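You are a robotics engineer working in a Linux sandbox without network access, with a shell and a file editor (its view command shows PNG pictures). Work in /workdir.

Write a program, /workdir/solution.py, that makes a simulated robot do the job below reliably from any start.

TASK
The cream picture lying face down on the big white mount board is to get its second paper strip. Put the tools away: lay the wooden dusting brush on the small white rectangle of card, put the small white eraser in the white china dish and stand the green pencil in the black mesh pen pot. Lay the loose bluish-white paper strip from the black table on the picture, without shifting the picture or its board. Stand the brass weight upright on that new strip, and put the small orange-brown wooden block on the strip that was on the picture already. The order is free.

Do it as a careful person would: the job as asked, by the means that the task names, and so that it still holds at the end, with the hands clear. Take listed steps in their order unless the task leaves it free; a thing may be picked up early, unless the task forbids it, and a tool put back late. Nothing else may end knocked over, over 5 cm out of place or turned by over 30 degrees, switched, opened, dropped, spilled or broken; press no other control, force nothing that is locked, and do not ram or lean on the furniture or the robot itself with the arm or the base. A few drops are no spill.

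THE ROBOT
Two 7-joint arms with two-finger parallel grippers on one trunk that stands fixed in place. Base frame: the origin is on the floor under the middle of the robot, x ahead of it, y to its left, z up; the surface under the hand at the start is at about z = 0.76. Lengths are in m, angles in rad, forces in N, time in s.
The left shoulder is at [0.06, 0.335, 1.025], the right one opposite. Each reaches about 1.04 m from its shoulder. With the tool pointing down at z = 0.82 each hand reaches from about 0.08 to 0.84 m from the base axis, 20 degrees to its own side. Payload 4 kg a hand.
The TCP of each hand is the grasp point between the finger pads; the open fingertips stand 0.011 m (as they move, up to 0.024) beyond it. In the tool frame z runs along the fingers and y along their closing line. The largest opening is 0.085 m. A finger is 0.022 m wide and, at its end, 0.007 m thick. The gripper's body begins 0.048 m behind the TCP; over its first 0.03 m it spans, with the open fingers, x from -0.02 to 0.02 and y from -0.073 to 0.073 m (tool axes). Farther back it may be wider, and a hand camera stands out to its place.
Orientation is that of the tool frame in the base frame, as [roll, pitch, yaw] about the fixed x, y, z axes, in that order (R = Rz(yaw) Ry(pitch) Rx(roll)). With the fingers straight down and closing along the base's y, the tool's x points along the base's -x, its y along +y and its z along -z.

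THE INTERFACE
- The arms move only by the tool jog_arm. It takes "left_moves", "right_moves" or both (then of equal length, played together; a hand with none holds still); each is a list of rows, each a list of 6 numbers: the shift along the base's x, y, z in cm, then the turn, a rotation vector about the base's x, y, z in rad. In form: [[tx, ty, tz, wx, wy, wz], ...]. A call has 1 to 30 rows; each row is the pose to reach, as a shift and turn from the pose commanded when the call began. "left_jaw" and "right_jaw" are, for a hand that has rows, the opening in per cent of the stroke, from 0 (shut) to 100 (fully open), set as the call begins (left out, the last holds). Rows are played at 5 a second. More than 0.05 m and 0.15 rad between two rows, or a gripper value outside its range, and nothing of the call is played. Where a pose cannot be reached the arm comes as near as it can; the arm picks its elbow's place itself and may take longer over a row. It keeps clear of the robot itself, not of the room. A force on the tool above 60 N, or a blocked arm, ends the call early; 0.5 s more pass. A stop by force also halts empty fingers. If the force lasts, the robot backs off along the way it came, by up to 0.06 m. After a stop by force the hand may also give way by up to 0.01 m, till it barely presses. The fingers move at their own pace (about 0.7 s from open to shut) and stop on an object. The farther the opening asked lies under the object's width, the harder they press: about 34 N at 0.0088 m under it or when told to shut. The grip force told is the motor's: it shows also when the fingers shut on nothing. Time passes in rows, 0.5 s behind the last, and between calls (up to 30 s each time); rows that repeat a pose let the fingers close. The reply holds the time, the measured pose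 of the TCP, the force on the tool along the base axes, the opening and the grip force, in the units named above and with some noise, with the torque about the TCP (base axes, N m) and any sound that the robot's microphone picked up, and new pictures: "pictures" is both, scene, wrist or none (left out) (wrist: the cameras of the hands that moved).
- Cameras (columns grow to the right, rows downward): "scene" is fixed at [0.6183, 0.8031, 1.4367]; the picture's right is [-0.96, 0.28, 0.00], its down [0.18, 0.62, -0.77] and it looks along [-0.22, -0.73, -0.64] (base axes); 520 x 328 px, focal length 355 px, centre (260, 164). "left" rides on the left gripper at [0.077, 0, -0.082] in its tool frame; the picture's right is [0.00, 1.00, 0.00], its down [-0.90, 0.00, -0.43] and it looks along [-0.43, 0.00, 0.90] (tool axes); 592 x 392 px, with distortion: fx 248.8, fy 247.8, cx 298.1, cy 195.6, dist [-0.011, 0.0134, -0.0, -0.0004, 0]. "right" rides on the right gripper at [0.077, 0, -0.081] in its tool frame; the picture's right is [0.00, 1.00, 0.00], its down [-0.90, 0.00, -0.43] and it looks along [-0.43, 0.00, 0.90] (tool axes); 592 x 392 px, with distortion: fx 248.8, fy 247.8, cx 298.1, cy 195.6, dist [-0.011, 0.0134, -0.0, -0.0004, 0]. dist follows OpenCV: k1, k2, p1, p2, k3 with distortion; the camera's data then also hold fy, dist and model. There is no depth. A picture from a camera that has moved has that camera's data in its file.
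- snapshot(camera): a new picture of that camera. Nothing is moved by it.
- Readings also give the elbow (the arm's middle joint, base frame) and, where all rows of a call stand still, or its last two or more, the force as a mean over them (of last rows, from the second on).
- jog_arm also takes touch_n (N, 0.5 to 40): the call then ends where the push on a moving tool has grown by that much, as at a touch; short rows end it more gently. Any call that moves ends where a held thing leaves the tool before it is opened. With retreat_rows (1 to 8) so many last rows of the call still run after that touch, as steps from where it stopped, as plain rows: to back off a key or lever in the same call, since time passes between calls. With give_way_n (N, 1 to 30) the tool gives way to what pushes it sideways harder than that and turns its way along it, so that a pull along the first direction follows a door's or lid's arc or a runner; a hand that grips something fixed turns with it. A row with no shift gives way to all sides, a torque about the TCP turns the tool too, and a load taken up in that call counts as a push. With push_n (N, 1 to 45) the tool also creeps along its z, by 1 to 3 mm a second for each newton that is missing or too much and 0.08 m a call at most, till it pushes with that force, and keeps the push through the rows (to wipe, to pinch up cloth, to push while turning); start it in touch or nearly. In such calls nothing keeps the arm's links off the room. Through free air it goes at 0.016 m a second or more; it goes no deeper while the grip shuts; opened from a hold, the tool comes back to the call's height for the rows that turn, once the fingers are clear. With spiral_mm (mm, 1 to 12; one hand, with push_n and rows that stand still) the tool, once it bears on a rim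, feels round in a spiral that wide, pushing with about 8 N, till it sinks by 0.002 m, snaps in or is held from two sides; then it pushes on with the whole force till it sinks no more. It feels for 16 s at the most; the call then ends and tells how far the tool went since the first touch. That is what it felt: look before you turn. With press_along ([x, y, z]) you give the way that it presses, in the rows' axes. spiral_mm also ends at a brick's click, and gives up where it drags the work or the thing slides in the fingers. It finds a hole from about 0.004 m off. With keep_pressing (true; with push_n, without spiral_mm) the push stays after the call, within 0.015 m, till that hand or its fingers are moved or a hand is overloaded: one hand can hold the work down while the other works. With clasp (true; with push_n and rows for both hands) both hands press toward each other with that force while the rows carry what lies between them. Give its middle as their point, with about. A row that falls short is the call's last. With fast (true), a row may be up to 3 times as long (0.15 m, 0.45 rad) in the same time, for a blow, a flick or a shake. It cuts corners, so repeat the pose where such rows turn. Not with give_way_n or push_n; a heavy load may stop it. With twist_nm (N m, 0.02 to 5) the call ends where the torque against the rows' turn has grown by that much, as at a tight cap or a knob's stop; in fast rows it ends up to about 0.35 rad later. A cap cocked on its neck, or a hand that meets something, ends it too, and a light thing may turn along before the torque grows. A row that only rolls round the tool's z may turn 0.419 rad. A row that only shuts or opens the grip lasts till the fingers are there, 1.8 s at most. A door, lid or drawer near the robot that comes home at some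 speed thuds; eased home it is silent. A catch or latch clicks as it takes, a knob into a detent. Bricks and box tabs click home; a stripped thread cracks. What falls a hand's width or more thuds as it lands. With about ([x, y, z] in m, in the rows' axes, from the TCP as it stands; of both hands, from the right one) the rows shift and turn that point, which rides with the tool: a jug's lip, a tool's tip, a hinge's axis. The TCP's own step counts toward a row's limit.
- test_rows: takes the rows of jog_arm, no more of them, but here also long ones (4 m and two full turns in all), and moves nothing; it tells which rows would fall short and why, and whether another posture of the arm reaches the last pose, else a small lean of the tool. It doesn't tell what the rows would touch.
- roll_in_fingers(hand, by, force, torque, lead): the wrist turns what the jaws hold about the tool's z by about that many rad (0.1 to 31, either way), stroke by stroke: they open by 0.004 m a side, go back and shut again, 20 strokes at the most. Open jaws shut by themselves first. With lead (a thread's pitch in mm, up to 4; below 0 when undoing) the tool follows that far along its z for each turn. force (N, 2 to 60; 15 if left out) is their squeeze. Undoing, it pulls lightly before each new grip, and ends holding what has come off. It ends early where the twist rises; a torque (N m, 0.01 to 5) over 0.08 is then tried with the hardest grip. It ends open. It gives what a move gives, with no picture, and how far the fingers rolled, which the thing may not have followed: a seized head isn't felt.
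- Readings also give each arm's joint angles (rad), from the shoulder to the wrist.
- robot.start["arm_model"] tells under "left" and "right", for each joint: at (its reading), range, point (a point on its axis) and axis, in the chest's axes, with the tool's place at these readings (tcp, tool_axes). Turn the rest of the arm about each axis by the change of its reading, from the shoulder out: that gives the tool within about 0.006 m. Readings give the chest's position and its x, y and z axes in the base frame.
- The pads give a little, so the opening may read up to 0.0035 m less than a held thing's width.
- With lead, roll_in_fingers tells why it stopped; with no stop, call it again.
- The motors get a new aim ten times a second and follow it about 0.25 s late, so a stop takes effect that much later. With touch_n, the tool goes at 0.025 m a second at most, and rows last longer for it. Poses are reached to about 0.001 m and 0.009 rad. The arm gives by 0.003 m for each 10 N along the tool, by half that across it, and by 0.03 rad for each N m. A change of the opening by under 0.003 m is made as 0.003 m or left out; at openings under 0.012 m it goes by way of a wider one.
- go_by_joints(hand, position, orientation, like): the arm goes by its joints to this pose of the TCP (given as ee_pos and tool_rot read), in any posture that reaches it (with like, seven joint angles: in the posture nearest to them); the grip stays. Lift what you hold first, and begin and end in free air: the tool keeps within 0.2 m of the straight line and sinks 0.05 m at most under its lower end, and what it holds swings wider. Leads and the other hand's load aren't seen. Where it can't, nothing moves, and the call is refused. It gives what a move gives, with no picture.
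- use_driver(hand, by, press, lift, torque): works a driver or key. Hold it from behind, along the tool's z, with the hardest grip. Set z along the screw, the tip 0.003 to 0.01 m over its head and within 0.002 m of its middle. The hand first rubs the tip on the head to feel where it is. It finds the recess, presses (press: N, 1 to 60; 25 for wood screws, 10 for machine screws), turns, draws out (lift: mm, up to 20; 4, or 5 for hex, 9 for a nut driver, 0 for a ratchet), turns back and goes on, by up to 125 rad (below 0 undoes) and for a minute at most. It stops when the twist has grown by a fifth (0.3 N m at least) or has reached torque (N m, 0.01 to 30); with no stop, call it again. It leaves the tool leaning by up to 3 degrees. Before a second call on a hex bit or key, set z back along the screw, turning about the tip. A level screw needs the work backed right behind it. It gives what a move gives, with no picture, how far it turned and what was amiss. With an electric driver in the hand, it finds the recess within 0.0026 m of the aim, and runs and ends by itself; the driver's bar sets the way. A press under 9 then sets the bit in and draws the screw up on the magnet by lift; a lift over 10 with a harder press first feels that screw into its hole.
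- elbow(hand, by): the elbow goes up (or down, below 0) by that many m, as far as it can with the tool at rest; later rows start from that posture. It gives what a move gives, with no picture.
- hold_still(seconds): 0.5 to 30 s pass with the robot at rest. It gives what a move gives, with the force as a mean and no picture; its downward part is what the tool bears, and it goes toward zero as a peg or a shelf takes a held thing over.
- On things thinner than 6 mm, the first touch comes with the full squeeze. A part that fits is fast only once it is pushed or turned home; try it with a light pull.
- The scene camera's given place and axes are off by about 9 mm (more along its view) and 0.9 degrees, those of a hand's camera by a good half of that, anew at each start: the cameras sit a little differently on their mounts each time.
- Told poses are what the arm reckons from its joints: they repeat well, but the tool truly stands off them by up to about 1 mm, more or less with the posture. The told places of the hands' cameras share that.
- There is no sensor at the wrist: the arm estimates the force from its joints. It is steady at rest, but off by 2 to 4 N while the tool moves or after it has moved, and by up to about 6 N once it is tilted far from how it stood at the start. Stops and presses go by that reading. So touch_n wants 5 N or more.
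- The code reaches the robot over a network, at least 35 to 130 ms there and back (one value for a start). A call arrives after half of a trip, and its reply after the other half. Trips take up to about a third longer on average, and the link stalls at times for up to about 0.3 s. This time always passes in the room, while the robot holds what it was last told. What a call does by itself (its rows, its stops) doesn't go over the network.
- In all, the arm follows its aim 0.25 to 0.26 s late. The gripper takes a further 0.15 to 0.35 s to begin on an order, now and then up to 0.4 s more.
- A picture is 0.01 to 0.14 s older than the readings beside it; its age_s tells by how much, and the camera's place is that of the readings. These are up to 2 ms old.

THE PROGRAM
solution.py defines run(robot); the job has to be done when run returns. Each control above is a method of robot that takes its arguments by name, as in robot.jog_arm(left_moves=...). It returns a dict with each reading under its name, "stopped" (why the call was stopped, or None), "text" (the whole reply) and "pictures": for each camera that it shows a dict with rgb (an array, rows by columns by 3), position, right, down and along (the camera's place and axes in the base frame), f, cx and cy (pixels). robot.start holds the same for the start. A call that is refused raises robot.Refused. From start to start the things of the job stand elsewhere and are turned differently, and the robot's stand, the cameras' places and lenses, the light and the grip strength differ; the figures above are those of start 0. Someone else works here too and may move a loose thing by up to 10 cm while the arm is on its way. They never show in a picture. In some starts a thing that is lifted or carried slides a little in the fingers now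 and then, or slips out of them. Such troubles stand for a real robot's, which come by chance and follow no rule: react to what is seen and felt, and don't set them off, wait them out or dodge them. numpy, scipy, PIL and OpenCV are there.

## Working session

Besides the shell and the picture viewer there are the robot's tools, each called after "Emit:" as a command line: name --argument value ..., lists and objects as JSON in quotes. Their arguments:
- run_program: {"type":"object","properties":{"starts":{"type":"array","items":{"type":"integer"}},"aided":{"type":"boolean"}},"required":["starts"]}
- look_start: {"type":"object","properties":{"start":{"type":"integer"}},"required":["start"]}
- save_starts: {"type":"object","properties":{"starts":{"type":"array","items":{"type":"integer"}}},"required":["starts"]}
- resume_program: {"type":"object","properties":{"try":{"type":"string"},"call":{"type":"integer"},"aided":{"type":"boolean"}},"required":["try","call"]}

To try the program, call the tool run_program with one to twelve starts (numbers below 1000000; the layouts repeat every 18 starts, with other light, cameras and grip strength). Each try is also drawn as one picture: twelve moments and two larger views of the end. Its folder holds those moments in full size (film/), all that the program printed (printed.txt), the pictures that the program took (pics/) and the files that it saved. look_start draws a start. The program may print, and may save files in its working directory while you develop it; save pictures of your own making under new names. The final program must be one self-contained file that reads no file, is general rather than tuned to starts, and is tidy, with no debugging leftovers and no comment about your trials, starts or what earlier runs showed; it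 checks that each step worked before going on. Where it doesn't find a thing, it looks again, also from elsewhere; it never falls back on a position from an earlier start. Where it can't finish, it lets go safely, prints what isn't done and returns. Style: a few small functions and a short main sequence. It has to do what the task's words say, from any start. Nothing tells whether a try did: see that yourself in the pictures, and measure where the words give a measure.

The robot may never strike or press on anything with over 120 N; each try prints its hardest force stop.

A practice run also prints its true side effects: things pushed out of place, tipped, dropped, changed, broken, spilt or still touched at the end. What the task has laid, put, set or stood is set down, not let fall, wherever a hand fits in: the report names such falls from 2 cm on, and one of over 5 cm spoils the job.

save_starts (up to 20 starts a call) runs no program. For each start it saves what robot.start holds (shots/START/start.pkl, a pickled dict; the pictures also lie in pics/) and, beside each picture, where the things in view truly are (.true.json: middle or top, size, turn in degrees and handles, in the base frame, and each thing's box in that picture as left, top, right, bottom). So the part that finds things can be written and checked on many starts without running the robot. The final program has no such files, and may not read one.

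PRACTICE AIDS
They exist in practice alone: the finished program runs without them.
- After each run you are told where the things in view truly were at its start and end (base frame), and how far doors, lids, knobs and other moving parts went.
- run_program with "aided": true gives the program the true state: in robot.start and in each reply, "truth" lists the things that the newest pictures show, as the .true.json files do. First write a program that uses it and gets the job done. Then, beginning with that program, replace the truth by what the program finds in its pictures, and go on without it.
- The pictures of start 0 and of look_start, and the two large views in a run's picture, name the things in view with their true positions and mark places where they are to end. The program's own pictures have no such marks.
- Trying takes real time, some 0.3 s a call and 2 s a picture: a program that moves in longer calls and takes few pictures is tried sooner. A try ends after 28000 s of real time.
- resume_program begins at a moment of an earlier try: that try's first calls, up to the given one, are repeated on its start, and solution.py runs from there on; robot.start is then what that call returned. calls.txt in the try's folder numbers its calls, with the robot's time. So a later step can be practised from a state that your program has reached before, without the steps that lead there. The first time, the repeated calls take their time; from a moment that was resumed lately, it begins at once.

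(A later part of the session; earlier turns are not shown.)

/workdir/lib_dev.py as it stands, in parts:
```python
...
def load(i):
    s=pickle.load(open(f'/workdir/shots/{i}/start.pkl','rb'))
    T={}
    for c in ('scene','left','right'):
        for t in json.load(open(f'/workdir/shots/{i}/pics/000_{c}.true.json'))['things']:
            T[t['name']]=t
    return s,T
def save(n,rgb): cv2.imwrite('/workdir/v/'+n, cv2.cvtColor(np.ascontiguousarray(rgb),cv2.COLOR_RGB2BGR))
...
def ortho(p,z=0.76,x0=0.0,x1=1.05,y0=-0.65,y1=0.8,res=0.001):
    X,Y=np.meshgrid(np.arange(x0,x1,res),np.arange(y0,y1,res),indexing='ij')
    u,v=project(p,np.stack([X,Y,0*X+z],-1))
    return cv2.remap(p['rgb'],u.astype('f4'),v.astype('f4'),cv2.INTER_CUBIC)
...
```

View /workdir/v/m.png

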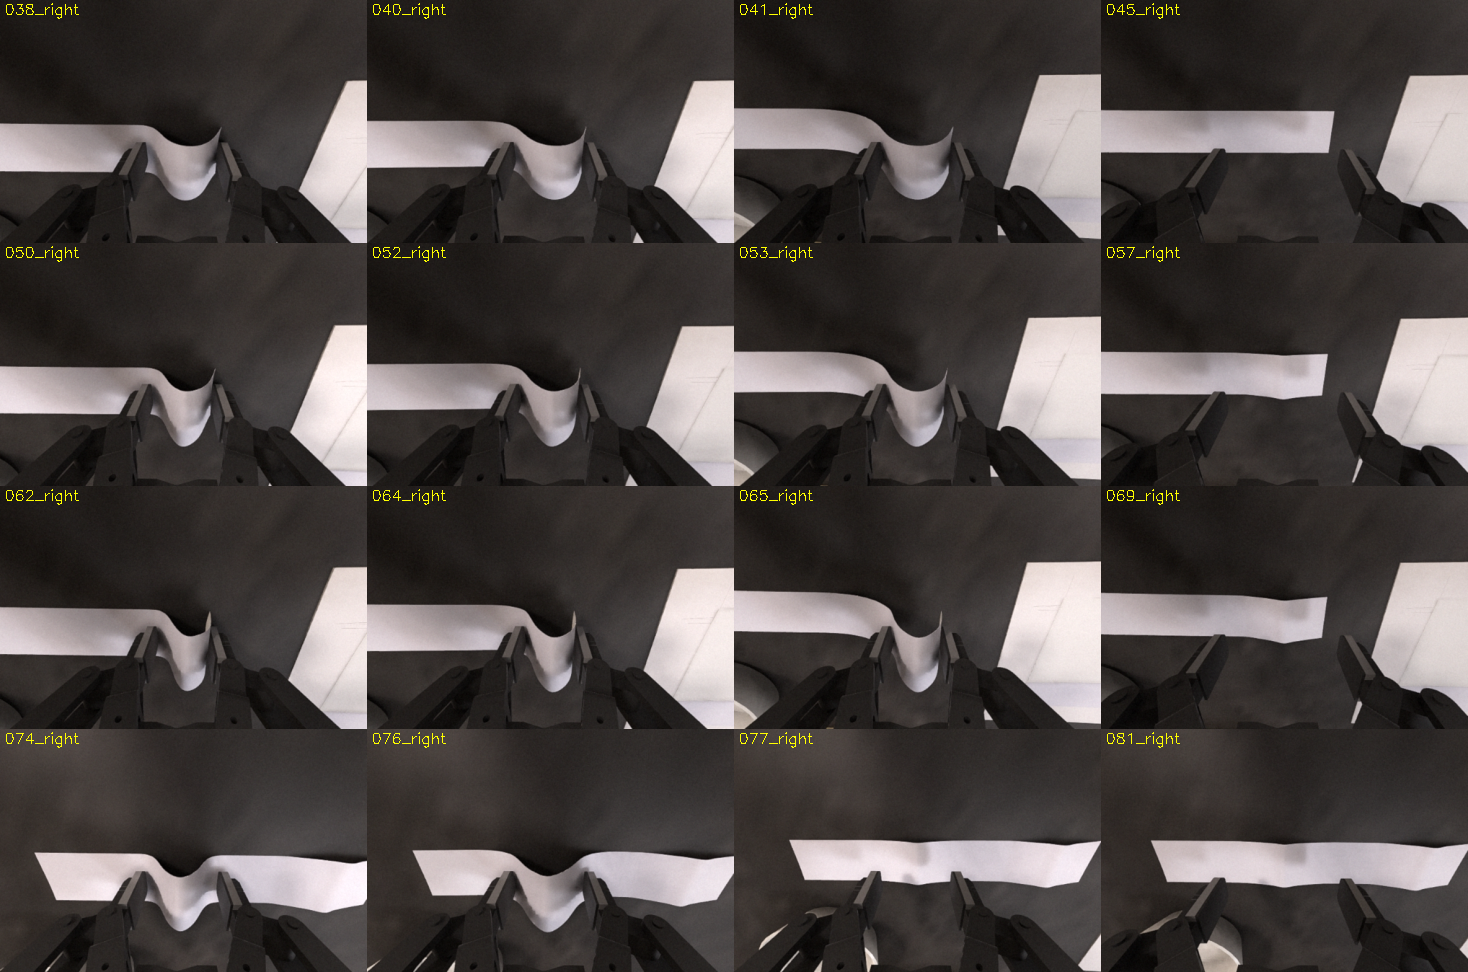

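```bash
cd /workdir && mkdir -p src && cat > src/a_motion.py <<'E'
"""Tidy the framing table, lay the second paper strip on the picture and weigh both strips down."""
from dataclasses import dataclass
from itertools import product

import cv2
import numpy as np
from scipy import ndimage
from scipy.optimize import least_squares
from scipy.spatial.transform import Rotation

TABLE_Z = 0.76
STROKE = 0.085
UP = np.array([0.0, 0.0, 1.0])
FINGERS_DOWN = np.diag([1.0, -1.0, -1.0])


class Setback(Exception):
    """A step did not work out; it may be tried again after a new look."""


# ---------------------------------------------------------------- geometry

def turn(vector):
    return Rotation.from_rotvec(vector).as_matrix()


def wrap(angle, period=2 * np.pi):
    return (angle + period / 2) % period - period / 2


def heading(yaw):
    return np.array([np.cos(yaw), np.sin(yaw), 0.0])


def bearing(vector):
    return np.arctan2(vector[1], vector[0])


def attitude(yaw, pitch=0.0):
    """Tool axes with the camera's side towards yaw and the fingers leaning that way by pitch."""
    return turn(UP * yaw) @ turn([0, -pitch, 0]) @ FINGERS_DOWN


def finger_reach(opening):
    """How far the fingertips stand beyond the TCP; they swing on 57 mm links."""
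    return np.sqrt(0.057 ** 2 - ((opening - 0.0125) / 2) ** 2) - 0.0326


# ---------------------------------------------------------------- moving

class Arm:
    """One arm: its readings, its reach and its moves to absolute poses."""

    def __init__(self, robot, name):
        self.robot, self.name = robot, name
        model = robot.start["arm_model"][name]
        joints = np.array(model["point"])
        self.shoulder = joints[1] + robot.start["chest position"]
        self.upper, self.fore = np.linalg.norm(joints[[3, 5]] - joints[[1, 3]], axis=1)
        self.hand = np.linalg.norm(model["tcp"] - joints[5])
        self.sense = np.sign(model["axis"][0][2])
        self.read(robot.start)

    def read(self, reply):
        self.pos = np.array(reply[self.name + "_ee_pos"])
        self.rot = Rotation.from_euler("xyz", reply[self.name + "_tool_rot"]).as_matrix()
        self.opening = reply[self.name + "_gripper_width"]
        self.joints = reply[self.name + "_joint angles"]
        self.stopped = reply["stopped"]
        return reply

    def split(self, pos, rot):
        """An attitude as its lean from the vertical and its twist from the arm's own direction."""
        axis = np.cross(-UP, rot[:, 2])
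        lean = axis / max(np.linalg.norm(axis), 1e-9) * np.arccos(np.clip(-rot[2, 2], -1, 1))
        yaw = bearing((turn(-lean) @ rot)[:, 0])
        return lean, wrap(yaw - bearing(pos - self.hand * rot[:, 2] - self.shoulder))

    def join(self, pos, lean, twist):
        wrist = pos + self.hand * turn(lean)[:, 2]
        return turn(lean) @ attitude(twist + bearing(wrist - self.shoulder))

    def reaches(self, pos, rot):
        """Whether the pose lies well inside the limits of elbow and wrist."""
        span = pos - self.hand * rot[:, 2] - self.shoulder
        length = np.linalg.norm(span)
        if not 0.265 < length < self.upper + self.fore - 0.01:
            return False
        droop = np.arccos((length ** 2 + self.fore ** 2 - self.upper ** 2) / (2 * length * self.fore))
        slope = np.arcsin(span[2] / length) - droop
        forearm = heading(bearing(span)) * np.cos(slope) + UP * np.sin(slope)
        return forearm @ rot[:, 2] > np.cos(1.95) and abs(self.split(pos, rot)[1]) < 2.7

    def path(self, waypoints, step):
        """Poses from here through the waypoints; the wrist never twists across its end stop."""
        lean, twist = self.split(self.pos, self.rot)
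        wrist_roll = self.sense * (self.joints[6] + self.joints[4] * np.cos(self.joints[5]))
        state = np.r_[self.pos, lean, wrist_roll + wrap(twist - wrist_roll)]
        poses = [(self.pos, self.rot)]
        for pos, rot in waypoints:
            lean, twist = self.split(pos, rot)
            goal = np.r_[pos, lean, twist]
            fine = [(s[:3], self.join(s[:3], s[3:6], s[6])) for s in np.linspace(state, goal, 41)]
            cost = [max(np.linalg.norm(p - q) / step, Rotation.from_matrix(r @ s.T).magnitude() / 0.135)
                    for (p, r), (q, s) in zip(fine, fine[1:])]
            spent = np.r_[0, np.cumsum(np.add(cost, 1e-6))]
            for mark in np.linspace(0, spent[-1], int(spent[-1]) + 2)[1:]:
                s = state + (goal - state) * np.interp(mark, spent, np.linspace(0, 1, 41))
                poses.append((s[:3], self.join(s[:3], s[3:6], s[6])))
            state = goal
        return poses[1:]

    def row(self, pos, rot):
        return np.r_[(pos - self.pos) * 100, Rotation.from_matrix(rot @ self.rot.T).as_rotvec()].tolist()

    def jog(self, rows, opening=None, **options):
        if opening is not None:
            options[self.name + "_jaw"] = float(np.clip(opening / STROKE * 100, 0, 100))
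        return self.read(self.robot.jog_arm(**{self.name + "_moves": rows}, **options))

    def move(self, *waypoints, step=0.04, opening=None, **options):
        """Follow the waypoints; False if the move was stopped on the way."""
        poses = self.path(waypoints, step)
        while poses:
            rows = [self.row(*pose) for pose in poses[:30]]
            count = next((i for i, row in enumerate(rows) if np.linalg.norm(row[3:]) > 2.6), len(rows))
            self.jog(rows[:count], opening, **options)
            if self.stopped:
                return False
            poses, opening = poses[count:], None
        return True
E
cat > src/x_collect.py <<'E'

import pickle, time
def run(robot):
    L,R=Arm(robot,'left'),Arm(robot,'right')
    T={}; views=[]
    def upd(r):
        for t in r.get('truth') or []: T[t['name']]=t
    upd(robot.start)
    def keep(arm,r,tag):
        upd(r); views.append(dict(tag=tag,hand=arm.name,pic=r['pictures'][arm.name],pos=arm.pos,rot=arm.rot,opening=arm.opening,truth=dict(T)))
    def snap(arm,tag): keep(arm,robot.snapshot(camera=arm.name),tag)
    def go(arm,pos,rot,tag=None,**k):
        t=time.time(); ok=arm.move((np.array(pos,float),rot),**k)
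        print(arm.name,tag,'reach',arm.reaches(np.array(pos),rot),'err %.4f %.3f'%(np.linalg.norm(arm.pos-pos),Rotation.from_matrix(rot@arm.rot.T).magnitude()),np.round(arm.joints,2).tolist(),'tw %.2f'%arm.split(arm.pos,arm.rot)[1],arm.stopped,'%.1fs'%(time.time()-t))
        if tag: snap(arm,tag)
    def eye(arm,xy,H,yaw,pitch,tag):
        rot=attitude(yaw,pitch); go(arm,np.r_[xy,TABLE_Z+H]-rot@[0.077,0,-0.082],rot,tag)
    keep(L,robot.start,'start'); keep(R,robot.start,'start')
    b=np.array(T['white mount board']['centre'][:2])
    eye(R,[0.40,-0.30],0.40,0,0.44,'sv_near')
    eye(L,b+[-0.05,0],0.40,0,0.44,'sv_near')
    eye(L,b+[0,0.08],0.28,-1.57,0.3,'sv_side')
    eye(L,[0.68,0.32],0.40,0,0.44,'sv_far')
    eye(R,b+[0,-0.15],0.33,0.9,0.5,'sv_board')
    eye(R,[0.66,-0.12],0.40,0,0.44,'sv_far')
    eye(R,[0.36,-0.50],0.40,0,0.44,None)
    for n in ('mount board offcut','pen pot','green pencil','pine offcut','brass paper weight','eraser','flat dusting brush','paper strip','white china dish'):
        t=T[n]; c=np.array(t['centre']); arm=L
        if n=='paper strip': c=c+[0,0.11,0]
        if n=='white china dish':
            go(L,[0.4,0.3,1.0],attitude(0)); arm=R
        az=bearing(c-arm.shoulder); yaw=az+wrap(np.radians(t.get('yaw',0))-az,np.pi)
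        h=0.2 if n=='pen pot' else 0.15
        for pitch in (0,0.2,0.4,0.6):
            if pitch: yaw=az
            rot=attitude(yaw,pitch); pos=np.r_[c[:2],TABLE_Z]-rot[:,2]*h/np.cos(pitch)
            if arm.reaches(pos,rot): break
        go(arm,pos,rot,n)
        if n in ('eraser','brass paper weight'):
            go(arm,pos-[0,0,0.06],rot,n); go(arm,pos,rot)
    pickle.dump(views,open('views.pkl','wb'))
E
cat src/a_motion.py src/x_collect.py > solution.py
```

```text
(no output)
```

Emit:
run_program --starts '[0,8,17,6]' --aided true

```text
start 0: the program ran to its end; ended at 56 s after 40 calls; force stops 0; side effects: none; picture: runs/008_start0/film.png
truly, at the start (base frame, m): flat dusting brush middle [0.308, 0.27, 0.765], turned 0.0 degrees; mount board offcut middle [0.755, 0.253, 0.761], turned 163.0 degrees; eraser middle [0.357, 0.175, 0.767], turned -4.0 degrees; white china dish middle [0.441, -0.295, 0.781], turned -168.0 degrees; green pencil middle [0.613, 0.406, 0.764], turned -11.0 degrees; pen pot middle [0.686, 0.048, 0.809], turned 148.0 degrees; paper strip middle [0.33, -0.18, 0.76], its own corners [[0.302, -0.032, 0.76], [0.312, -0.329, 0.76], [0.358, -0.328, 0.761], [0.348, -0.031, 0.761]], 100% lying open; watercolour picture middle [0.375, 0.22, 0.761], its own corners [[0.287, 0.359, 0.762], [0.298, 0.076, 0.762], [0.462, 0.082, 0.762], [0.451, 0.365, 0.762]], 100% lying open; brass paper weight middle [0.583, 0.036, 0.782], turned -160.0 degrees; pine offcut middle [0.645, -0.033, 0.767], turned -1.0 degrees; picture's paper strip middle [0.432, 0.23, 0.762], its own corners [[0.403, 0.378, 0.763], [0.415, 0.081, 0.763], [0.462, 0.083, 0.762], [0.449, 0.38, 0.762]], 100% lying open; white mount board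 middle [0.376, 0.218, 0.761], turned -88.0 degrees; near turn button middle [0.54, -0.283, 0.792], turned to 0.0 degrees (shut 0.0, open 90.0); left turn button middle [0.653, -0.081, 0.792], turned to 0.0 degrees (shut 0.0, open 90.0); filler sheet middle [0.665, -0.271, 0.785], its own corners [[0.57, -0.116, 0.785], [0.57, -0.426, 0.785], [0.76, -0.426, 0.785], [0.76, -0.116, 0.785]], 100% lying open; white window mat middle [0.665, -0.271, 0.784], turned -90.0 degrees
truly, at the end (base frame, m): flat dusting brush middle [0.308, 0.27, 0.765], turned 0.0 degrees; mount board offcut middle [0.755, 0.253, 0.761], turned 163.0 degrees; eraser middle [0.357, 0.175, 0.767], turned -4.0 degrees; white china dish middle [0.441, -0.295, 0.781], turned -168.0 degrees; green pencil middle [0.613, 0.406, 0.764], turned -11.0 degrees; pen pot middle [0.686, 0.048, 0.809], turned 148.0 degrees; paper strip middle [0.33, -0.18, 0.76], its own corners [[0.302, -0.032, 0.76], [0.312, -0.329, 0.76], [0.358, -0.328, 0.761], [0.348, -0.031, 0.761]], 100% lying open; watercolour picture middle [0.375, 0.22, 0.761], its own corners [[0.287, 0.359, 0.762], [0.298, 0.076, 0.762], [0.462, 0.082, 0.762], [0.451, 0.365, 0.762]], 100% lying open; brass paper weight middle [0.583, 0.036, 0.782], turned -160.0 degrees; pine offcut middle [0.645, -0.033, 0.767], turned -1.0 degrees; picture's paper strip middle [0.432, 0.23, 0.762], its own corners [[0.403, 0.378, 0.763], [0.415, 0.081, 0.763], [0.462, 0.083, 0.762], [0.449, 0.38, 0.762]], 100% lying open; near turn button middle [0.54, -0.283, 0.792], turned to 0.0 degrees (shut 0.0, open 90.0); white mount board middle [0.376, 0.218, 0.761], turned -88.0 degrees; filler sheet middle [0.665, -0.271, 0.785], its own corners [[0.57, -0.116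, 0.785], [0.57, -0.426, 0.785], [0.76, -0.426, 0.785], [0.76, -0.116, 0.785]], 100% lying open; white window mat middle [0.665, -0.271, 0.784], turned -90.0 degrees; clear acrylic pane middle [0.665, -0.271, 0.782], turned -90.0 degrees
truly, parts that move: near turn button turns from 0 (shut) to 90 (open) degrees: 0 at the start, 0 to 0 on the way, 0 at the end; left turn button turns from 0 (shut) to 90 (open) degrees: 0 at the start, 0 to 0 on the way, 0 at the end; far turn button turns from 0 (shut) to 90 (open) degrees: 0 at the start, 0 to 0 on the way, 0 at the end; right turn button turns from 0 (shut) to 90 (open) degrees: 0 at the start, 0 to 0 on the way, 0 at the end
right sv_near reach True err 0.0011 0.006 [-0.11, -0.3, -0.18, 2.17, -0.03, 0.83, -0.06] tw -0.19 None 6.5s
left sv_near reach True err 0.0004 0.006 [-0.41, -0.56, -0.59, 2.2, -0.28, 1.0, -0.07] tw 0.86 None 8.4s
left sv_side reach True err 0.0004 0.005 [-0.36, 0.22, -0.02, 2.04, -0.34, 1.0, 2.11] tw -1.89 None 3.1s
left sv_far reach True err 0.0013 0.003 [0.2, 0.37, 0.26, 1.48, -0.13, 0.87, 0.09] tw 0.04 None 4.2s
right sv_board reach True err 0.0016 0.003 [0.41, 0.23, -0.57, 2.0, 0.34, 0.46, -0.31] tw -0.01 None 3.4s
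right sv_far reach True err 0.0023 0.006 [0.31, 0.44, -0.22, 1.36, 0.35, 0.97, -0.63] tw -0.46 None 2.9s
right None reach True err 0.0012 0.003 [-0.43, -0.22, 0.38, 2.11, -0.29, 0.94, 0.95] tw 0.89 None 3.4s
left mount board offcut reach True err 0.0009 0.003 [0.21, 0.82, 0.22, 1.07, -0.19, 1.06, 0.13] tw -0.00 None 1.8s
left pen pot reach True err 0.0014 0.008 [0.49, 0.72, 0.15, 1.1, -0.11, 1.12, 0.07] tw 0.01 None 2.0s
left green pencil reach True err 0.0007 0.011 [-0.03, 0.7, 0.21, 1.29, -0.15, 1.17, 0.45] tw -0.33 None 2.5s
left pine offcut reach True err 0.0018 0.005 [0.6, 1.1, 0.25, 0.45, -0.22, 1.6, -0.48] tw 0.55 None 2.8s
left brass paper weight reach True err 0.0022 0.004 [0.67, 0.81, 0.34, 1.11, -0.26, 1.26, -0.7] tw 0.87 None 2.5s
left brass paper weight reach True err 0.0013 0.007 [0.66, 0.87, 0.32, 1.18, -0.27, 1.14, -0.69] tw 0.87 None 0.8s
left None reach True err 0.0005 0.008 [0.67, 0.81, 0.33, 1.1, -0.24, 1.27, -0.71] tw 0.87 None 0.9s
left eraser reach True err 0.0007 0.006 [0.67, 0.24, 0.23, 2.08, -0.08, 0.82, -0.32] tw 0.42 None 1.7s
left eraser reach True err 0.0006 0.010 [0.66, 0.38, 0.24, 2.15, -0.15, 0.63, -0.24] tw 0.42 None 1.1s
left None reach True err 0.0005 0.008 [0.7, 0.25, 0.27, 2.08, -0.09, 0.83, -0.31] tw 0.43 None 1.0s
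left flat dusting brush reach True err 0.0009 0.007 [0.55, 0.08, 0.35, 2.3, -0.04, 0.77, -0.17] tw 0.25 None 1.4s
left paper strip reach True err 0.0011 0.008 [1.08, 0.54, 0.16, 1.58, -0.1, 1.03, -0.89] tw 0.98 None 2.4s
left None reach True err 0.0019 0.007 [0.4, 0.13, 0.35, 1.88, -0.05, 1.14, -0.03] tw 0.11 None 4.6s
right white china dish reach True err 0.0015 0.004 [0.02, 0.34, -0.09, 1.93, 0.04, 0.87, 0.08] tw 0.10 None 2.9s

start 8: the program ran to its end; ended at 58 s after 40 calls; force stops 0; side effects: none; picture: runs/008_start8/film.png
truly, at the start (base frame, m): flat dusting brush middle [0.408, 0.27, 0.765], turned 0.0 degrees; mount board offcut middle [0.873, 0.267, 0.761], turned -174.0 degrees; eraser middle [0.453, 0.168, 0.767], turned 5.0 degrees; white china dish middle [0.534, -0.204, 0.781], turned -85.0 degrees; green pencil middle [0.78, 0.384, 0.764], turned -176.0 degrees; pen pot middle [0.844, 0.068, 0.809], turned -56.0 degrees; paper strip middle [0.43, -0.18, 0.76], its own corners [[0.402, -0.032, 0.76], [0.412, -0.329, 0.76], [0.458, -0.328, 0.761], [0.448, -0.031, 0.761]], 100% lying open; watercolour picture middle [0.475, 0.22, 0.761], its own corners [[0.387, 0.359, 0.762], [0.398, 0.076, 0.762], [0.562, 0.082, 0.762], [0.551, 0.365, 0.762]], 100% lying open; brass paper weight middle [0.638, 0.085, 0.782], turned 79.0 degrees; pine offcut middle [0.637, 0.199, 0.767], turned -37.0 degrees; picture's paper strip middle [0.532, 0.23, 0.762], its own corners [[0.503, 0.378, 0.763], [0.515, 0.081, 0.763], [0.562, 0.083, 0.762], [0.549, 0.38, 0.762]], 100% lying open; white mount board middle [0.476, 0.218, 0.761], turned -88.0 degrees; third length of tape middle [0.514, 0.542, 0.775], its own corners [[0.5, 0.551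, 0.761], [0.53, 0.54, 0.761], [0.531, 0.541, 0.79], [0.5, 0.55, 0.79]], 18% lying open; fourth length of tape middle [0.499, 0.568, 0.775], its own corners [[0.506, 0.584, 0.761], [0.499, 0.552, 0.761], [0.5, 0.551, 0.79], [0.507, 0.584, 0.79]], 19% lying open; second length of tape middle [0.542, 0.554, 0.775], its own corners [[0.531, 0.54, 0.761], [0.545, 0.573, 0.761], [0.546, 0.569, 0.79], [0.532, 0.541, 0.79]], 19% lying open; opened tape roll middle [0.521, 0.564, 0.775], turned -90.0 degrees
truly, at the end (base frame, m): flat dusting brush middle [0.408, 0.27, 0.765], turned 0.0 degrees; mount board offcut middle [0.873, 0.267, 0.761], turned -174.0 degrees; eraser middle [0.453, 0.168, 0.767], turned 5.0 degrees; white china dish middle [0.534, -0.204, 0.781], turned -85.0 degrees; green pencil middle [0.78, 0.384, 0.764], turned -176.0 degrees; pen pot middle [0.844, 0.068, 0.809], turned -56.0 degrees; paper strip middle [0.43, -0.18, 0.76], its own corners [[0.402, -0.032, 0.76], [0.412, -0.329, 0.76], [0.458, -0.328, 0.761], [0.448, -0.031, 0.761]], 100% lying open; watercolour picture middle [0.475, 0.22, 0.761], its own corners [[0.387, 0.359, 0.762], [0.398, 0.076, 0.762], [0.562, 0.082, 0.762], [0.551, 0.365, 0.762]], 100% lying open; brass paper weight middle [0.638, 0.085, 0.782], turned 79.0 degrees; pine offcut middle [0.637, 0.199, 0.767], turned -37.0 degrees; picture's paper strip middle [0.532, 0.23, 0.762], its own corners [[0.503, 0.378, 0.763], [0.515, 0.081, 0.763], [0.562, 0.083, 0.762], [0.549, 0.38, 0.762]], 100% lying open; near turn button middle [0.64, -0.283, 0.792], turned to 0.0 degrees (shut 0.0, open 90.0); white mount board middle [0.476, 0.218, 0.761], turned -88.0 degrees; filler sheet middle [0.765, -0.271, 0.785], its own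 corners [[0.67, -0.116, 0.785], [0.67, -0.426, 0.785], [0.86, -0.426, 0.785], [0.86, -0.116, 0.785]], 100% lying open; white window mat middle [0.765, -0.271, 0.784], turned -90.0 degrees; pine picture frame middle [0.765, -0.271, 0.775], turned -90.0 degrees
truly, parts that move: near turn button turns from 0 (shut) to 90 (open) degrees: 0 at the start, 0 to 0 on the way, 0 at the end; left turn button turns from 0 (shut) to 90 (open) degrees: 0 at the start, 0 to 0 on the way, 0 at the end
right sv_near reach True err 0.0004 0.006 [0.26, -0.3, 0.07, 2.17, 0.14, 0.84, -0.26] tw -0.20 None 6.4s
left sv_near reach True err 0.0008 0.004 [1.16, -0.2, 0.53, 2.09, 0.45, 0.91, -0.84] tw 0.51 None 6.4s
left sv_side reach True err 0.0006 0.008 [2.05, -0.95, 1.61, 1.77, 0.7, 1.25, 1.01] tw -1.84 None 3.4s
left sv_far reach True err 0.0010 0.011 [2.48, -0.52, 2.13, 1.49, 0.63, 0.98, -0.45] tw 0.01 None 3.1s
right sv_board reach True err 0.0014 0.007 [0.53, 0.34, -0.22, 1.81, -0.03, 0.5, 0.21] tw 0.19 None 4.3s
right sv_far reach True err 0.0013 0.008 [0.6, 0.44, 0.23, 1.38, 0.09, 0.94, -0.45] tw -0.47 None 3.7s
right None reach True err 0.0010 0.004 [0.14, -0.34, 0.76, 2.12, -0.04, 0.9, 0.66] tw 0.92 None 3.8s
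left mount board offcut reach True err 0.0016 0.008 [2.88, -1.01, 2.33, 0.98, 0.84, 1.0, -0.4] tw 0.01 None 2.0s
left pen pot reach True err 0.0017 0.005 [3.06, -1.03, 2.05, 0.96, 1.02, 1.18, -0.44] tw -0.00 None 2.9s
left green pencil reach True err 0.0005 0.002 [2.67, -1.06, 2.09, 0.96, 0.94, 1.31, -0.42] tw -0.00 None 2.4s
left pine offcut reach True err 0.0010 0.009 [2.87, -1.03, 1.98, 1.16, 0.92, 1.46, -0.09] tw -0.43 None 1.7s
left brass paper weight reach True err 0.0149 0.152 [3.06, -1.25, 1.59, 1.0, 1.29, 1.73, 0.68] tw -1.24 None 3.2s
left brass paper weight reach True err 0.0215 0.065 [3.06, -1.33, 1.55, 1.05, 1.38, 1.7, 0.72] tw -1.31 None 1.1s
left None reach True err 0.0356 0.056 [3.06, -1.31, 1.57, 1.04, 1.35, 1.69, 0.74] tw -1.32 None 0.9s
left eraser reach True err 0.0011 0.003 [2.7, -0.98, 1.6, 1.82, 1.0, 1.41, -1.4] tw 0.48 None 3.7s
left eraser reach True err 0.0008 0.008 [2.72, -1.07, 1.69, 1.89, 1.11, 1.32, -1.46] tw 0.47 None 1.6s
left None reach True err 0.0005 0.005 [2.69, -0.97, 1.6, 1.82, 1.0, 1.4, -1.4] tw 0.48 None 1.0s
left flat dusting brush reach True err 0.0007 0.005 [2.35, -0.99, 1.44, 2.04, 0.99, 1.41, -1.25] tw 0.16 None 1.7s
left paper strip reach True err 0.1037 0.055 [3.06, -1.0, 1.67, 1.66, 1.0, 1.43, -1.45] tw 0.62 None 2.8s
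left None reach True err 0.0013 0.004 [2.23, -0.91, 1.23, 1.9, 0.84, 1.63, -1.13] tw 0.08 None 2.5s
right white china dish reach True err 0.0016 0.005 [0.5, 0.57, 0.38, 1.57, -0.23, 1.04, 1.6] tw 1.39 None 4.0s

start 17: the program ran to its end; ended at 64 s after 40 calls; force stops 0; side effects: none; picture: runs/008_start17/film.png
truly, at the start (base frame, m): flat dusting brush middle [0.458, 0.37, 0.765], turned 0.0 degrees; mount board offcut middle [0.901, 0.322, 0.761], turned 115.0 degrees; eraser middle [0.484, 0.299, 0.767], turned -143.0 degrees; white china dish middle [0.594, -0.251, 0.781], turned -165.0 degrees; green pencil middle [0.687, 0.413, 0.764], turned 78.0 degrees; pen pot middle [0.769, 0.118, 0.809], turned 60.0 degrees; paper strip middle [0.48, -0.08, 0.76], its own corners [[0.452, 0.068, 0.76], [0.462, -0.229, 0.76], [0.508, -0.228, 0.761], [0.498, 0.069, 0.761]], 100% lying open; watercolour picture middle [0.525, 0.32, 0.761], its own corners [[0.437, 0.459, 0.762], [0.448, 0.176, 0.762], [0.612, 0.182, 0.762], [0.601, 0.465, 0.762]], 100% lying open; brass paper weight middle [0.638, -0.014, 0.782], turned 7.0 degrees; pine offcut middle [0.554, 0.08, 0.767], turned 132.0 degrees; picture's paper strip middle [0.582, 0.33, 0.762], its own corners [[0.553, 0.478, 0.763], [0.565, 0.181, 0.763], [0.612, 0.183, 0.762], [0.599, 0.48, 0.762]], 100% lying open; near turn button middle [0.691, -0.183, 0.792], turned to 0.0 degrees (shut 0.0, open 90.0); white mount board middle [0.526, 0.318, 0.761], turned -88.0 degrees
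truly, at the end (base frame, m): flat dusting brush middle [0.458, 0.37, 0.765], turned 0.0 degrees; mount board offcut middle [0.901, 0.322, 0.761], turned 115.0 degrees; eraser middle [0.484, 0.299, 0.767], turned -143.0 degrees; white china dish middle [0.594, -0.251, 0.781], turned -165.0 degrees; green pencil middle [0.687, 0.413, 0.764], turned 78.0 degrees; pen pot middle [0.769, 0.118, 0.809], turned 60.0 degrees; paper strip middle [0.48, -0.08, 0.76], its own corners [[0.452, 0.068, 0.76], [0.462, -0.229, 0.76], [0.508, -0.228, 0.761], [0.498, 0.069, 0.761]], 100% lying open; watercolour picture middle [0.525, 0.32, 0.761], its own corners [[0.437, 0.459, 0.762], [0.448, 0.176, 0.762], [0.612, 0.182, 0.762], [0.601, 0.465, 0.762]], 100% lying open; brass paper weight middle [0.638, -0.014, 0.782], turned 7.0 degrees; pine offcut middle [0.554, 0.08, 0.767], turned 132.0 degrees; picture's paper strip middle [0.582, 0.33, 0.762], its own corners [[0.553, 0.478, 0.763], [0.565, 0.181, 0.763], [0.612, 0.183, 0.762], [0.599, 0.48, 0.762]], 100% lying open; near turn button middle [0.691, -0.183, 0.792], turned to 0.0 degrees (shut 0.0, open 90.0); filler sheet middle [0.815, -0.171, 0.785], its own corners [[0.72, -0.016, 0.785], [0.72, -0.326, 0.785], [0.91, -0.326, 0.785], [0.91, -0.016, 0.785]], 100% lying open; white window mat middle [0.815, -0.171, 0.784], turned -90.0 degrees; clear acrylic pane middle [0.815, -0.171, 0.782], turned -90.0 degrees; white mount board middle [0.526, 0.318, 0.761], turned -88.0 degrees
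truly, parts that move: near turn button turns from 0 (shut) to 90 (open) degrees: 0 at the start, 0 to 0 on the way, 0 at the end; left turn button turns from 0 (shut) to 90 (open) degrees: 0 at the start, 0 to 0 on the way, 0 at the end
right sv_near reach True err 0.0009 0.005 [-0.03, -0.3, -0.13, 2.17, 0.0, 0.83, -0.1] tw -0.20 None 5.0s
left sv_near reach True err 0.0012 0.004 [-2.16, 0.13, -2.25, 2.01, 0.18, 0.78, -0.17] tw 0.05 None 6.5s
left sv_side reach True err 0.0004 0.005 [-3.06, -0.76, -2.13, 1.45, -0.82, 1.54, 2.58] tw -1.99 None 3.4s
left sv_far reach True err 0.0013 0.007 [-2.4, -0.78, -1.6, 1.44, -1.08, 1.32, 0.74] tw 0.03 None 3.3s
right sv_board reach True err 0.0010 0.005 [0.51, 0.6, -0.47, 1.44, 0.38, 0.68, -0.18] tw 0.10 None 4.5s
right sv_far reach True err 0.0015 0.003 [0.36, 0.44, -0.14, 1.37, 0.32, 0.96, -0.61] tw -0.47 None 3.4s
right None reach True err 0.0012 0.003 [-0.31, -0.23, 0.47, 2.12, -0.25, 0.93, 0.91] tw 0.90 None 3.9s
left mount board offcut reach True err 0.0011 0.005 [-2.83, -1.19, -1.86, 0.78, -1.28, 1.28, 0.47] tw -0.00 None 2.8s
left pen pot reach True err 0.0008 0.006 [-2.54, -1.09, -1.83, 0.76, -1.14, 1.56, 0.42] tw 0.00 None 1.7s
left green pencil reach True err 0.0006 0.007 [-2.9, -1.18, -1.71, 0.9, -1.18, 1.71, -0.7] tw 1.23 None 3.2s
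left pine offcut reach True err 0.0005 0.004 [-2.17, -0.97, -1.91, 1.28, -0.9, 1.47, 1.01] tw -0.37 None 5.3s
left brass paper weight reach True err 0.0010 0.003 [-2.37, -1.18, -1.88, 0.61, -1.1, 1.72, -0.3] tw 0.66 None 2.6s
left brass paper weight reach True err 0.0011 0.002 [-2.33, -1.25, -1.88, 0.72, -1.13, 1.62, -0.25] tw 0.66 None 1.4s
left None reach True err 0.0015 0.004 [-2.38, -1.19, -1.87, 0.6, -1.11, 1.73, -0.31] tw 0.66 None 1.1s
left eraser reach True err 0.0007 0.007 [-2.3, -0.92, -1.62, 1.76, -0.94, 1.42, 0.21] tw 0.72 None 2.2s
left eraser reach True err 0.0006 0.004 [-2.33, -1.0, -1.71, 1.84, -1.04, 1.31, 0.27] tw 0.73 None 0.9s
left None reach True err 0.0005 0.006 [-2.3, -0.92, -1.62, 1.77, -0.94, 1.4, 0.2] tw 0.73 None 1.1s
left flat dusting brush reach True err 0.0005 0.007 [-2.46, -0.77, -1.76, 1.84, -0.8, 1.25, 0.96] tw -0.10 None 1.4s
left paper strip reach True err 0.0008 0.006 [-1.93, -0.98, -1.78, 1.43, -0.95, 1.48, 0.12] tw 0.62 None 4.0s
left None reach True err 0.0009 0.005 [-2.02, -0.58, -1.51, 1.85, -0.59, 1.37, 0.66] tw 0.10 None 2.5s
right white china dish reach True err 0.0011 0.006 [0.2, 0.65, 0.1, 1.37, -0.07, 1.12, 0.17] tw 0.10 None 3.2s

start 6: the program ran to its end; ended at 65 s after 41 calls; force stops 0; side effects: none; picture: runs/008_start6/film.png
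truly, at the start (base frame, m): flat dusting brush middle [0.308, 0.22, 0.765], turned 0.0 degrees; mount board offcut middle [0.754, 0.301, 0.761], turned -124.0 degrees; eraser middle [0.326, 0.086, 0.767], turned -142.0 degrees; white china dish middle [0.397, -0.459, 0.781], turned -175.0 degrees; green pencil middle [0.581, 0.281, 0.764], turned -79.0 degrees; pen pot middle [0.731, 0.031, 0.809], turned -120.0 degrees; paper strip middle [0.33, -0.23, 0.76], its own corners [[0.302, -0.082, 0.76], [0.312, -0.379, 0.76], [0.358, -0.378, 0.761], [0.348, -0.081, 0.761]], 100% lying open; watercolour picture middle [0.375, 0.17, 0.761], its own corners [[0.287, 0.309, 0.762], [0.298, 0.026, 0.762], [0.462, 0.032, 0.762], [0.451, 0.315, 0.762]], 100% lying open; brass paper weight middle [0.439, -0.179, 0.782], turned 59.0 degrees; pine offcut middle [0.568, 0.079, 0.767], turned 172.0 degrees; picture's paper strip middle [0.432, 0.18, 0.762], its own corners [[0.403, 0.328, 0.763], [0.415, 0.031, 0.763], [0.461, 0.033, 0.762], [0.449, 0.33, 0.762]], 100% lying open; white mount board middle [0.376, 0.168, 0.761], turned -88.0 degrees; aluminium ruler middle [0.572, 0.433, 0.764], turned -88.0 degrees; third length of tape middle [0.414, 0.492, 0.775], its own corners [[0.4, 0.501, 0.761], [0.43, 0.49, 0.761], [0.431, 0.491, 0.79], [0.4, 0.5, 0.79]], 18% lying open; second length of tape middle [0.442, 0.504, 0.775], its own corners [[0.431, 0.49, 0.761], [0.445, 0.523, 0.761], [0.446, 0.519, 0.79], [0.432, 0.491, 0.79]], 19% lying open
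truly, at the end (base frame, m): flat dusting brush middle [0.308, 0.22, 0.765], turned 0.0 degrees; mount board offcut middle [0.754, 0.301, 0.761], turned -124.0 degrees; eraser middle [0.326, 0.086, 0.767], turned -142.0 degrees; white china dish middle [0.397, -0.459, 0.781], turned -175.0 degrees; green pencil middle [0.581, 0.281, 0.764], turned -79.0 degrees; pen pot middle [0.731, 0.031, 0.809], turned -120.0 degrees; paper strip middle [0.33, -0.23, 0.76], its own corners [[0.302, -0.082, 0.76], [0.312, -0.379, 0.76], [0.358, -0.378, 0.761], [0.348, -0.081, 0.761]], 100% lying open; watercolour picture middle [0.375, 0.17, 0.761], its own corners [[0.287, 0.309, 0.762], [0.298, 0.026, 0.762], [0.462, 0.032, 0.762], [0.451, 0.315, 0.762]], 100% lying open; brass paper weight middle [0.439, -0.179, 0.782], turned 59.0 degrees; pine offcut middle [0.568, 0.079, 0.767], turned 172.0 degrees; picture's paper strip middle [0.432, 0.18, 0.762], its own corners [[0.403, 0.328, 0.763], [0.415, 0.031, 0.763], [0.461, 0.033, 0.762], [0.449, 0.33, 0.762]], 100% lying open; near turn button middle [0.54, -0.333, 0.792], turned to 0.0 degrees (shut 0.0, open 90.0); white mount board middle [0.376, 0.168, 0.761], turned -88.0 degrees; second length of tape middle [0.442, 0.504, 0.775], its own corners [[0.431, 0.49, 0.761], [0.445, 0.523, 0.761], [0.446, 0.519, 0.79], [0.432, 0.491, 0.79]], 19% lying open; right turn button middle [0.677, -0.511, 0.792], turned to 0.0 degrees (shut 0.0, open 90.0); opened tape roll middle [0.421, 0.514, 0.775], turned -90.0 degrees
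truly, parts that move: near turn button turns from 0 (shut) to 90 (open) degrees: 0 at the start, 0 to 0 on the way, 0 at the end; left turn button turns from 0 (shut) to 90 (open) degrees: 0 at the start, 0 to 0 on the way, 0 at the end; far turn button turns from 0 (shut) to 90 (open) degrees: 0 at the start, 0 to 0 on the way, 0 at the end; right turn button turns from 0 (shut) to 90 (open) degrees: 0 at the start, 0 to 0 on the way, 0 at the end
right sv_near reach True err 0.0009 0.006 [-0.32, -0.31, -0.31, 2.16, -0.13, 0.84, 0.06] tw -0.20 None 6.8s
left sv_near reach True err 0.0007 0.004 [-0.19, -0.42, -0.74, 2.13, -0.07, 0.95, -0.53] tw 1.03 None 7.0s
left sv_side reach True err 0.0008 0.002 [-0.13, 0.19, 0.06, 2.08, -0.38, 0.97, 2.0] tw -1.74 None 4.8s
left sv_far reach True err 0.0008 0.003 [0.27, 0.38, 0.36, 1.48, -0.19, 0.87, 0.13] tw 0.03 None 3.2s
right sv_board reach True err 0.0005 0.004 [0.15, 0.16, -0.72, 2.1, 0.18, 0.43, -0.07] tw 0.10 None 4.0s
right sv_far reach True err 0.0014 0.004 [0.26, 0.45, -0.31, 1.37, 0.42, 0.98, -0.68] tw -0.46 None 3.5s
right None reach True err 0.0013 0.005 [-0.5, -0.22, 0.32, 2.11, -0.31, 0.94, 0.97] tw 0.89 None 3.4s
left mount board offcut reach True err 0.0014 0.008 [0.13, 1.13, 0.49, 0.42, -0.44, 1.64, -0.92] tw 1.03 None 2.0s
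left pen pot reach True err 0.0013 0.004 [0.5, 0.87, 0.24, 0.82, -0.21, 1.27, 0.11] tw -0.00 None 3.2s
left green pencil reach True err 0.0006 0.004 [0.11, 0.62, 0.04, 1.44, -0.02, 1.08, 1.31] tw -1.27 None 2.0s
left pine offcut reach True err 0.0011 0.003 [0.64, 0.73, 0.34, 1.26, -0.24, 1.19, -0.15] tw 0.33 None 3.2s
left brass paper weight reach True err 0.0004 0.012 [0.89, 0.9, -0.12, 0.88, 0.1, 1.36, 1.13] tw -1.18 None 3.2s
left brass paper weight reach True err 0.0005 0.005 [0.88, 0.95, -0.13, 0.99, 0.11, 1.21, 1.12] tw -1.17 None 1.2s
left None reach True err 0.0009 0.006 [0.89, 0.9, -0.1, 0.9, 0.08, 1.35, 1.14] tw -1.17 None 1.2s
left eraser reach True err 0.0004 0.004 [1.19, 0.33, 0.58, 2.0, -0.23, 0.88, -1.15] tw 1.42 None 6.2s
left eraser reach True err 0.0010 0.009 [1.14, 0.46, 0.54, 2.08, -0.36, 0.7, -1.03] tw 1.41 None 1.3s
left None reach True err 0.0008 0.008 [1.22, 0.32, 0.61, 2.01, -0.24, 0.87, -1.14] tw 1.42 None 1.5s
left flat dusting brush reach True err 0.0002 0.005 [0.91, 0.12, 0.56, 2.26, -0.09, 0.78, -0.29] tw 0.43 None 2.6s
left paper strip reach True err 0.0009 0.009 [1.27, 0.65, 0.42, 1.43, -0.28, 1.13, -0.81] tw 1.04 None 3.6s
left None reach True err 0.0009 0.008 [0.65, 0.13, 0.64, 1.89, -0.09, 1.13, 0.03] tw 0.10 None 3.5s
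right white china dish reach True err 0.0008 0.008 [-0.27, 0.3, 0.12, 2.0, -0.05, 0.85, 0.5] tw 0.44 None 2.8s
```

```bash
ls /workdir/runs /workdir/runs/*start8
```

```text
/workdir/runs:
002_start0
003_start0
004_start0
005_start0
006_start0
007_start0
008_start0
008_start17
008_start6
008_start8

/workdir/runs/008_start8:
calls.txt
film
film.png
pics
printed.txt
solution.py
views.pkl
```

```bash
cd /workdir && python3 -c "
from lib_dev import *
V=pickle.load(open('runs/008_start0/views.pkl','rb'))
print([v['tag'] for v in V])
ims=[v['pic']['rgb'] for v in V if v['tag'].startswith('sv')]
save('m.png',np.vstack([np.hstack([cv2.resize(i,(518,343)) for i in ims[r*3:r*3+3]]) for r in range(2)]))
rows=[]
for s in (0,8,17,6):
    V=pickle.load(open(f'runs/008_start{s}/views.pkl','rb')); r=[]
    for n,half,z in (('pen pot',0.11,0.81),('eraser',0.04,0.773),('brass paper weight',0.05,0.78),('pine offcut',0.055,0.77),('flat dusting brush',0.1,0.767),('green pencil',0.1,0.764)):
        v=[v for v in V if v['tag']==n][0]; c=v['truth'][n]['centre']
        r.append(ortho(v['pic'],z,c[0]-half,c[0]+half,c[1]-half,c[1]+half,half/130)[:260,:260])
    rows.append(np.hstack(r))
save('m2.png',np.vstack(rows))
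"
```

```text
['start', 'start', 'sv_near', 'sv_near', 'sv_side', 'sv_far', 'sv_board', 'sv_far', 'mount board offcut', 'pen pot', 'green pencil', 'pine offcut', 'brass paper weight', 'brass paper weight', 'eraser', 'eraser', 'flat dusting brush', 'paper strip', 'white china dish']
```

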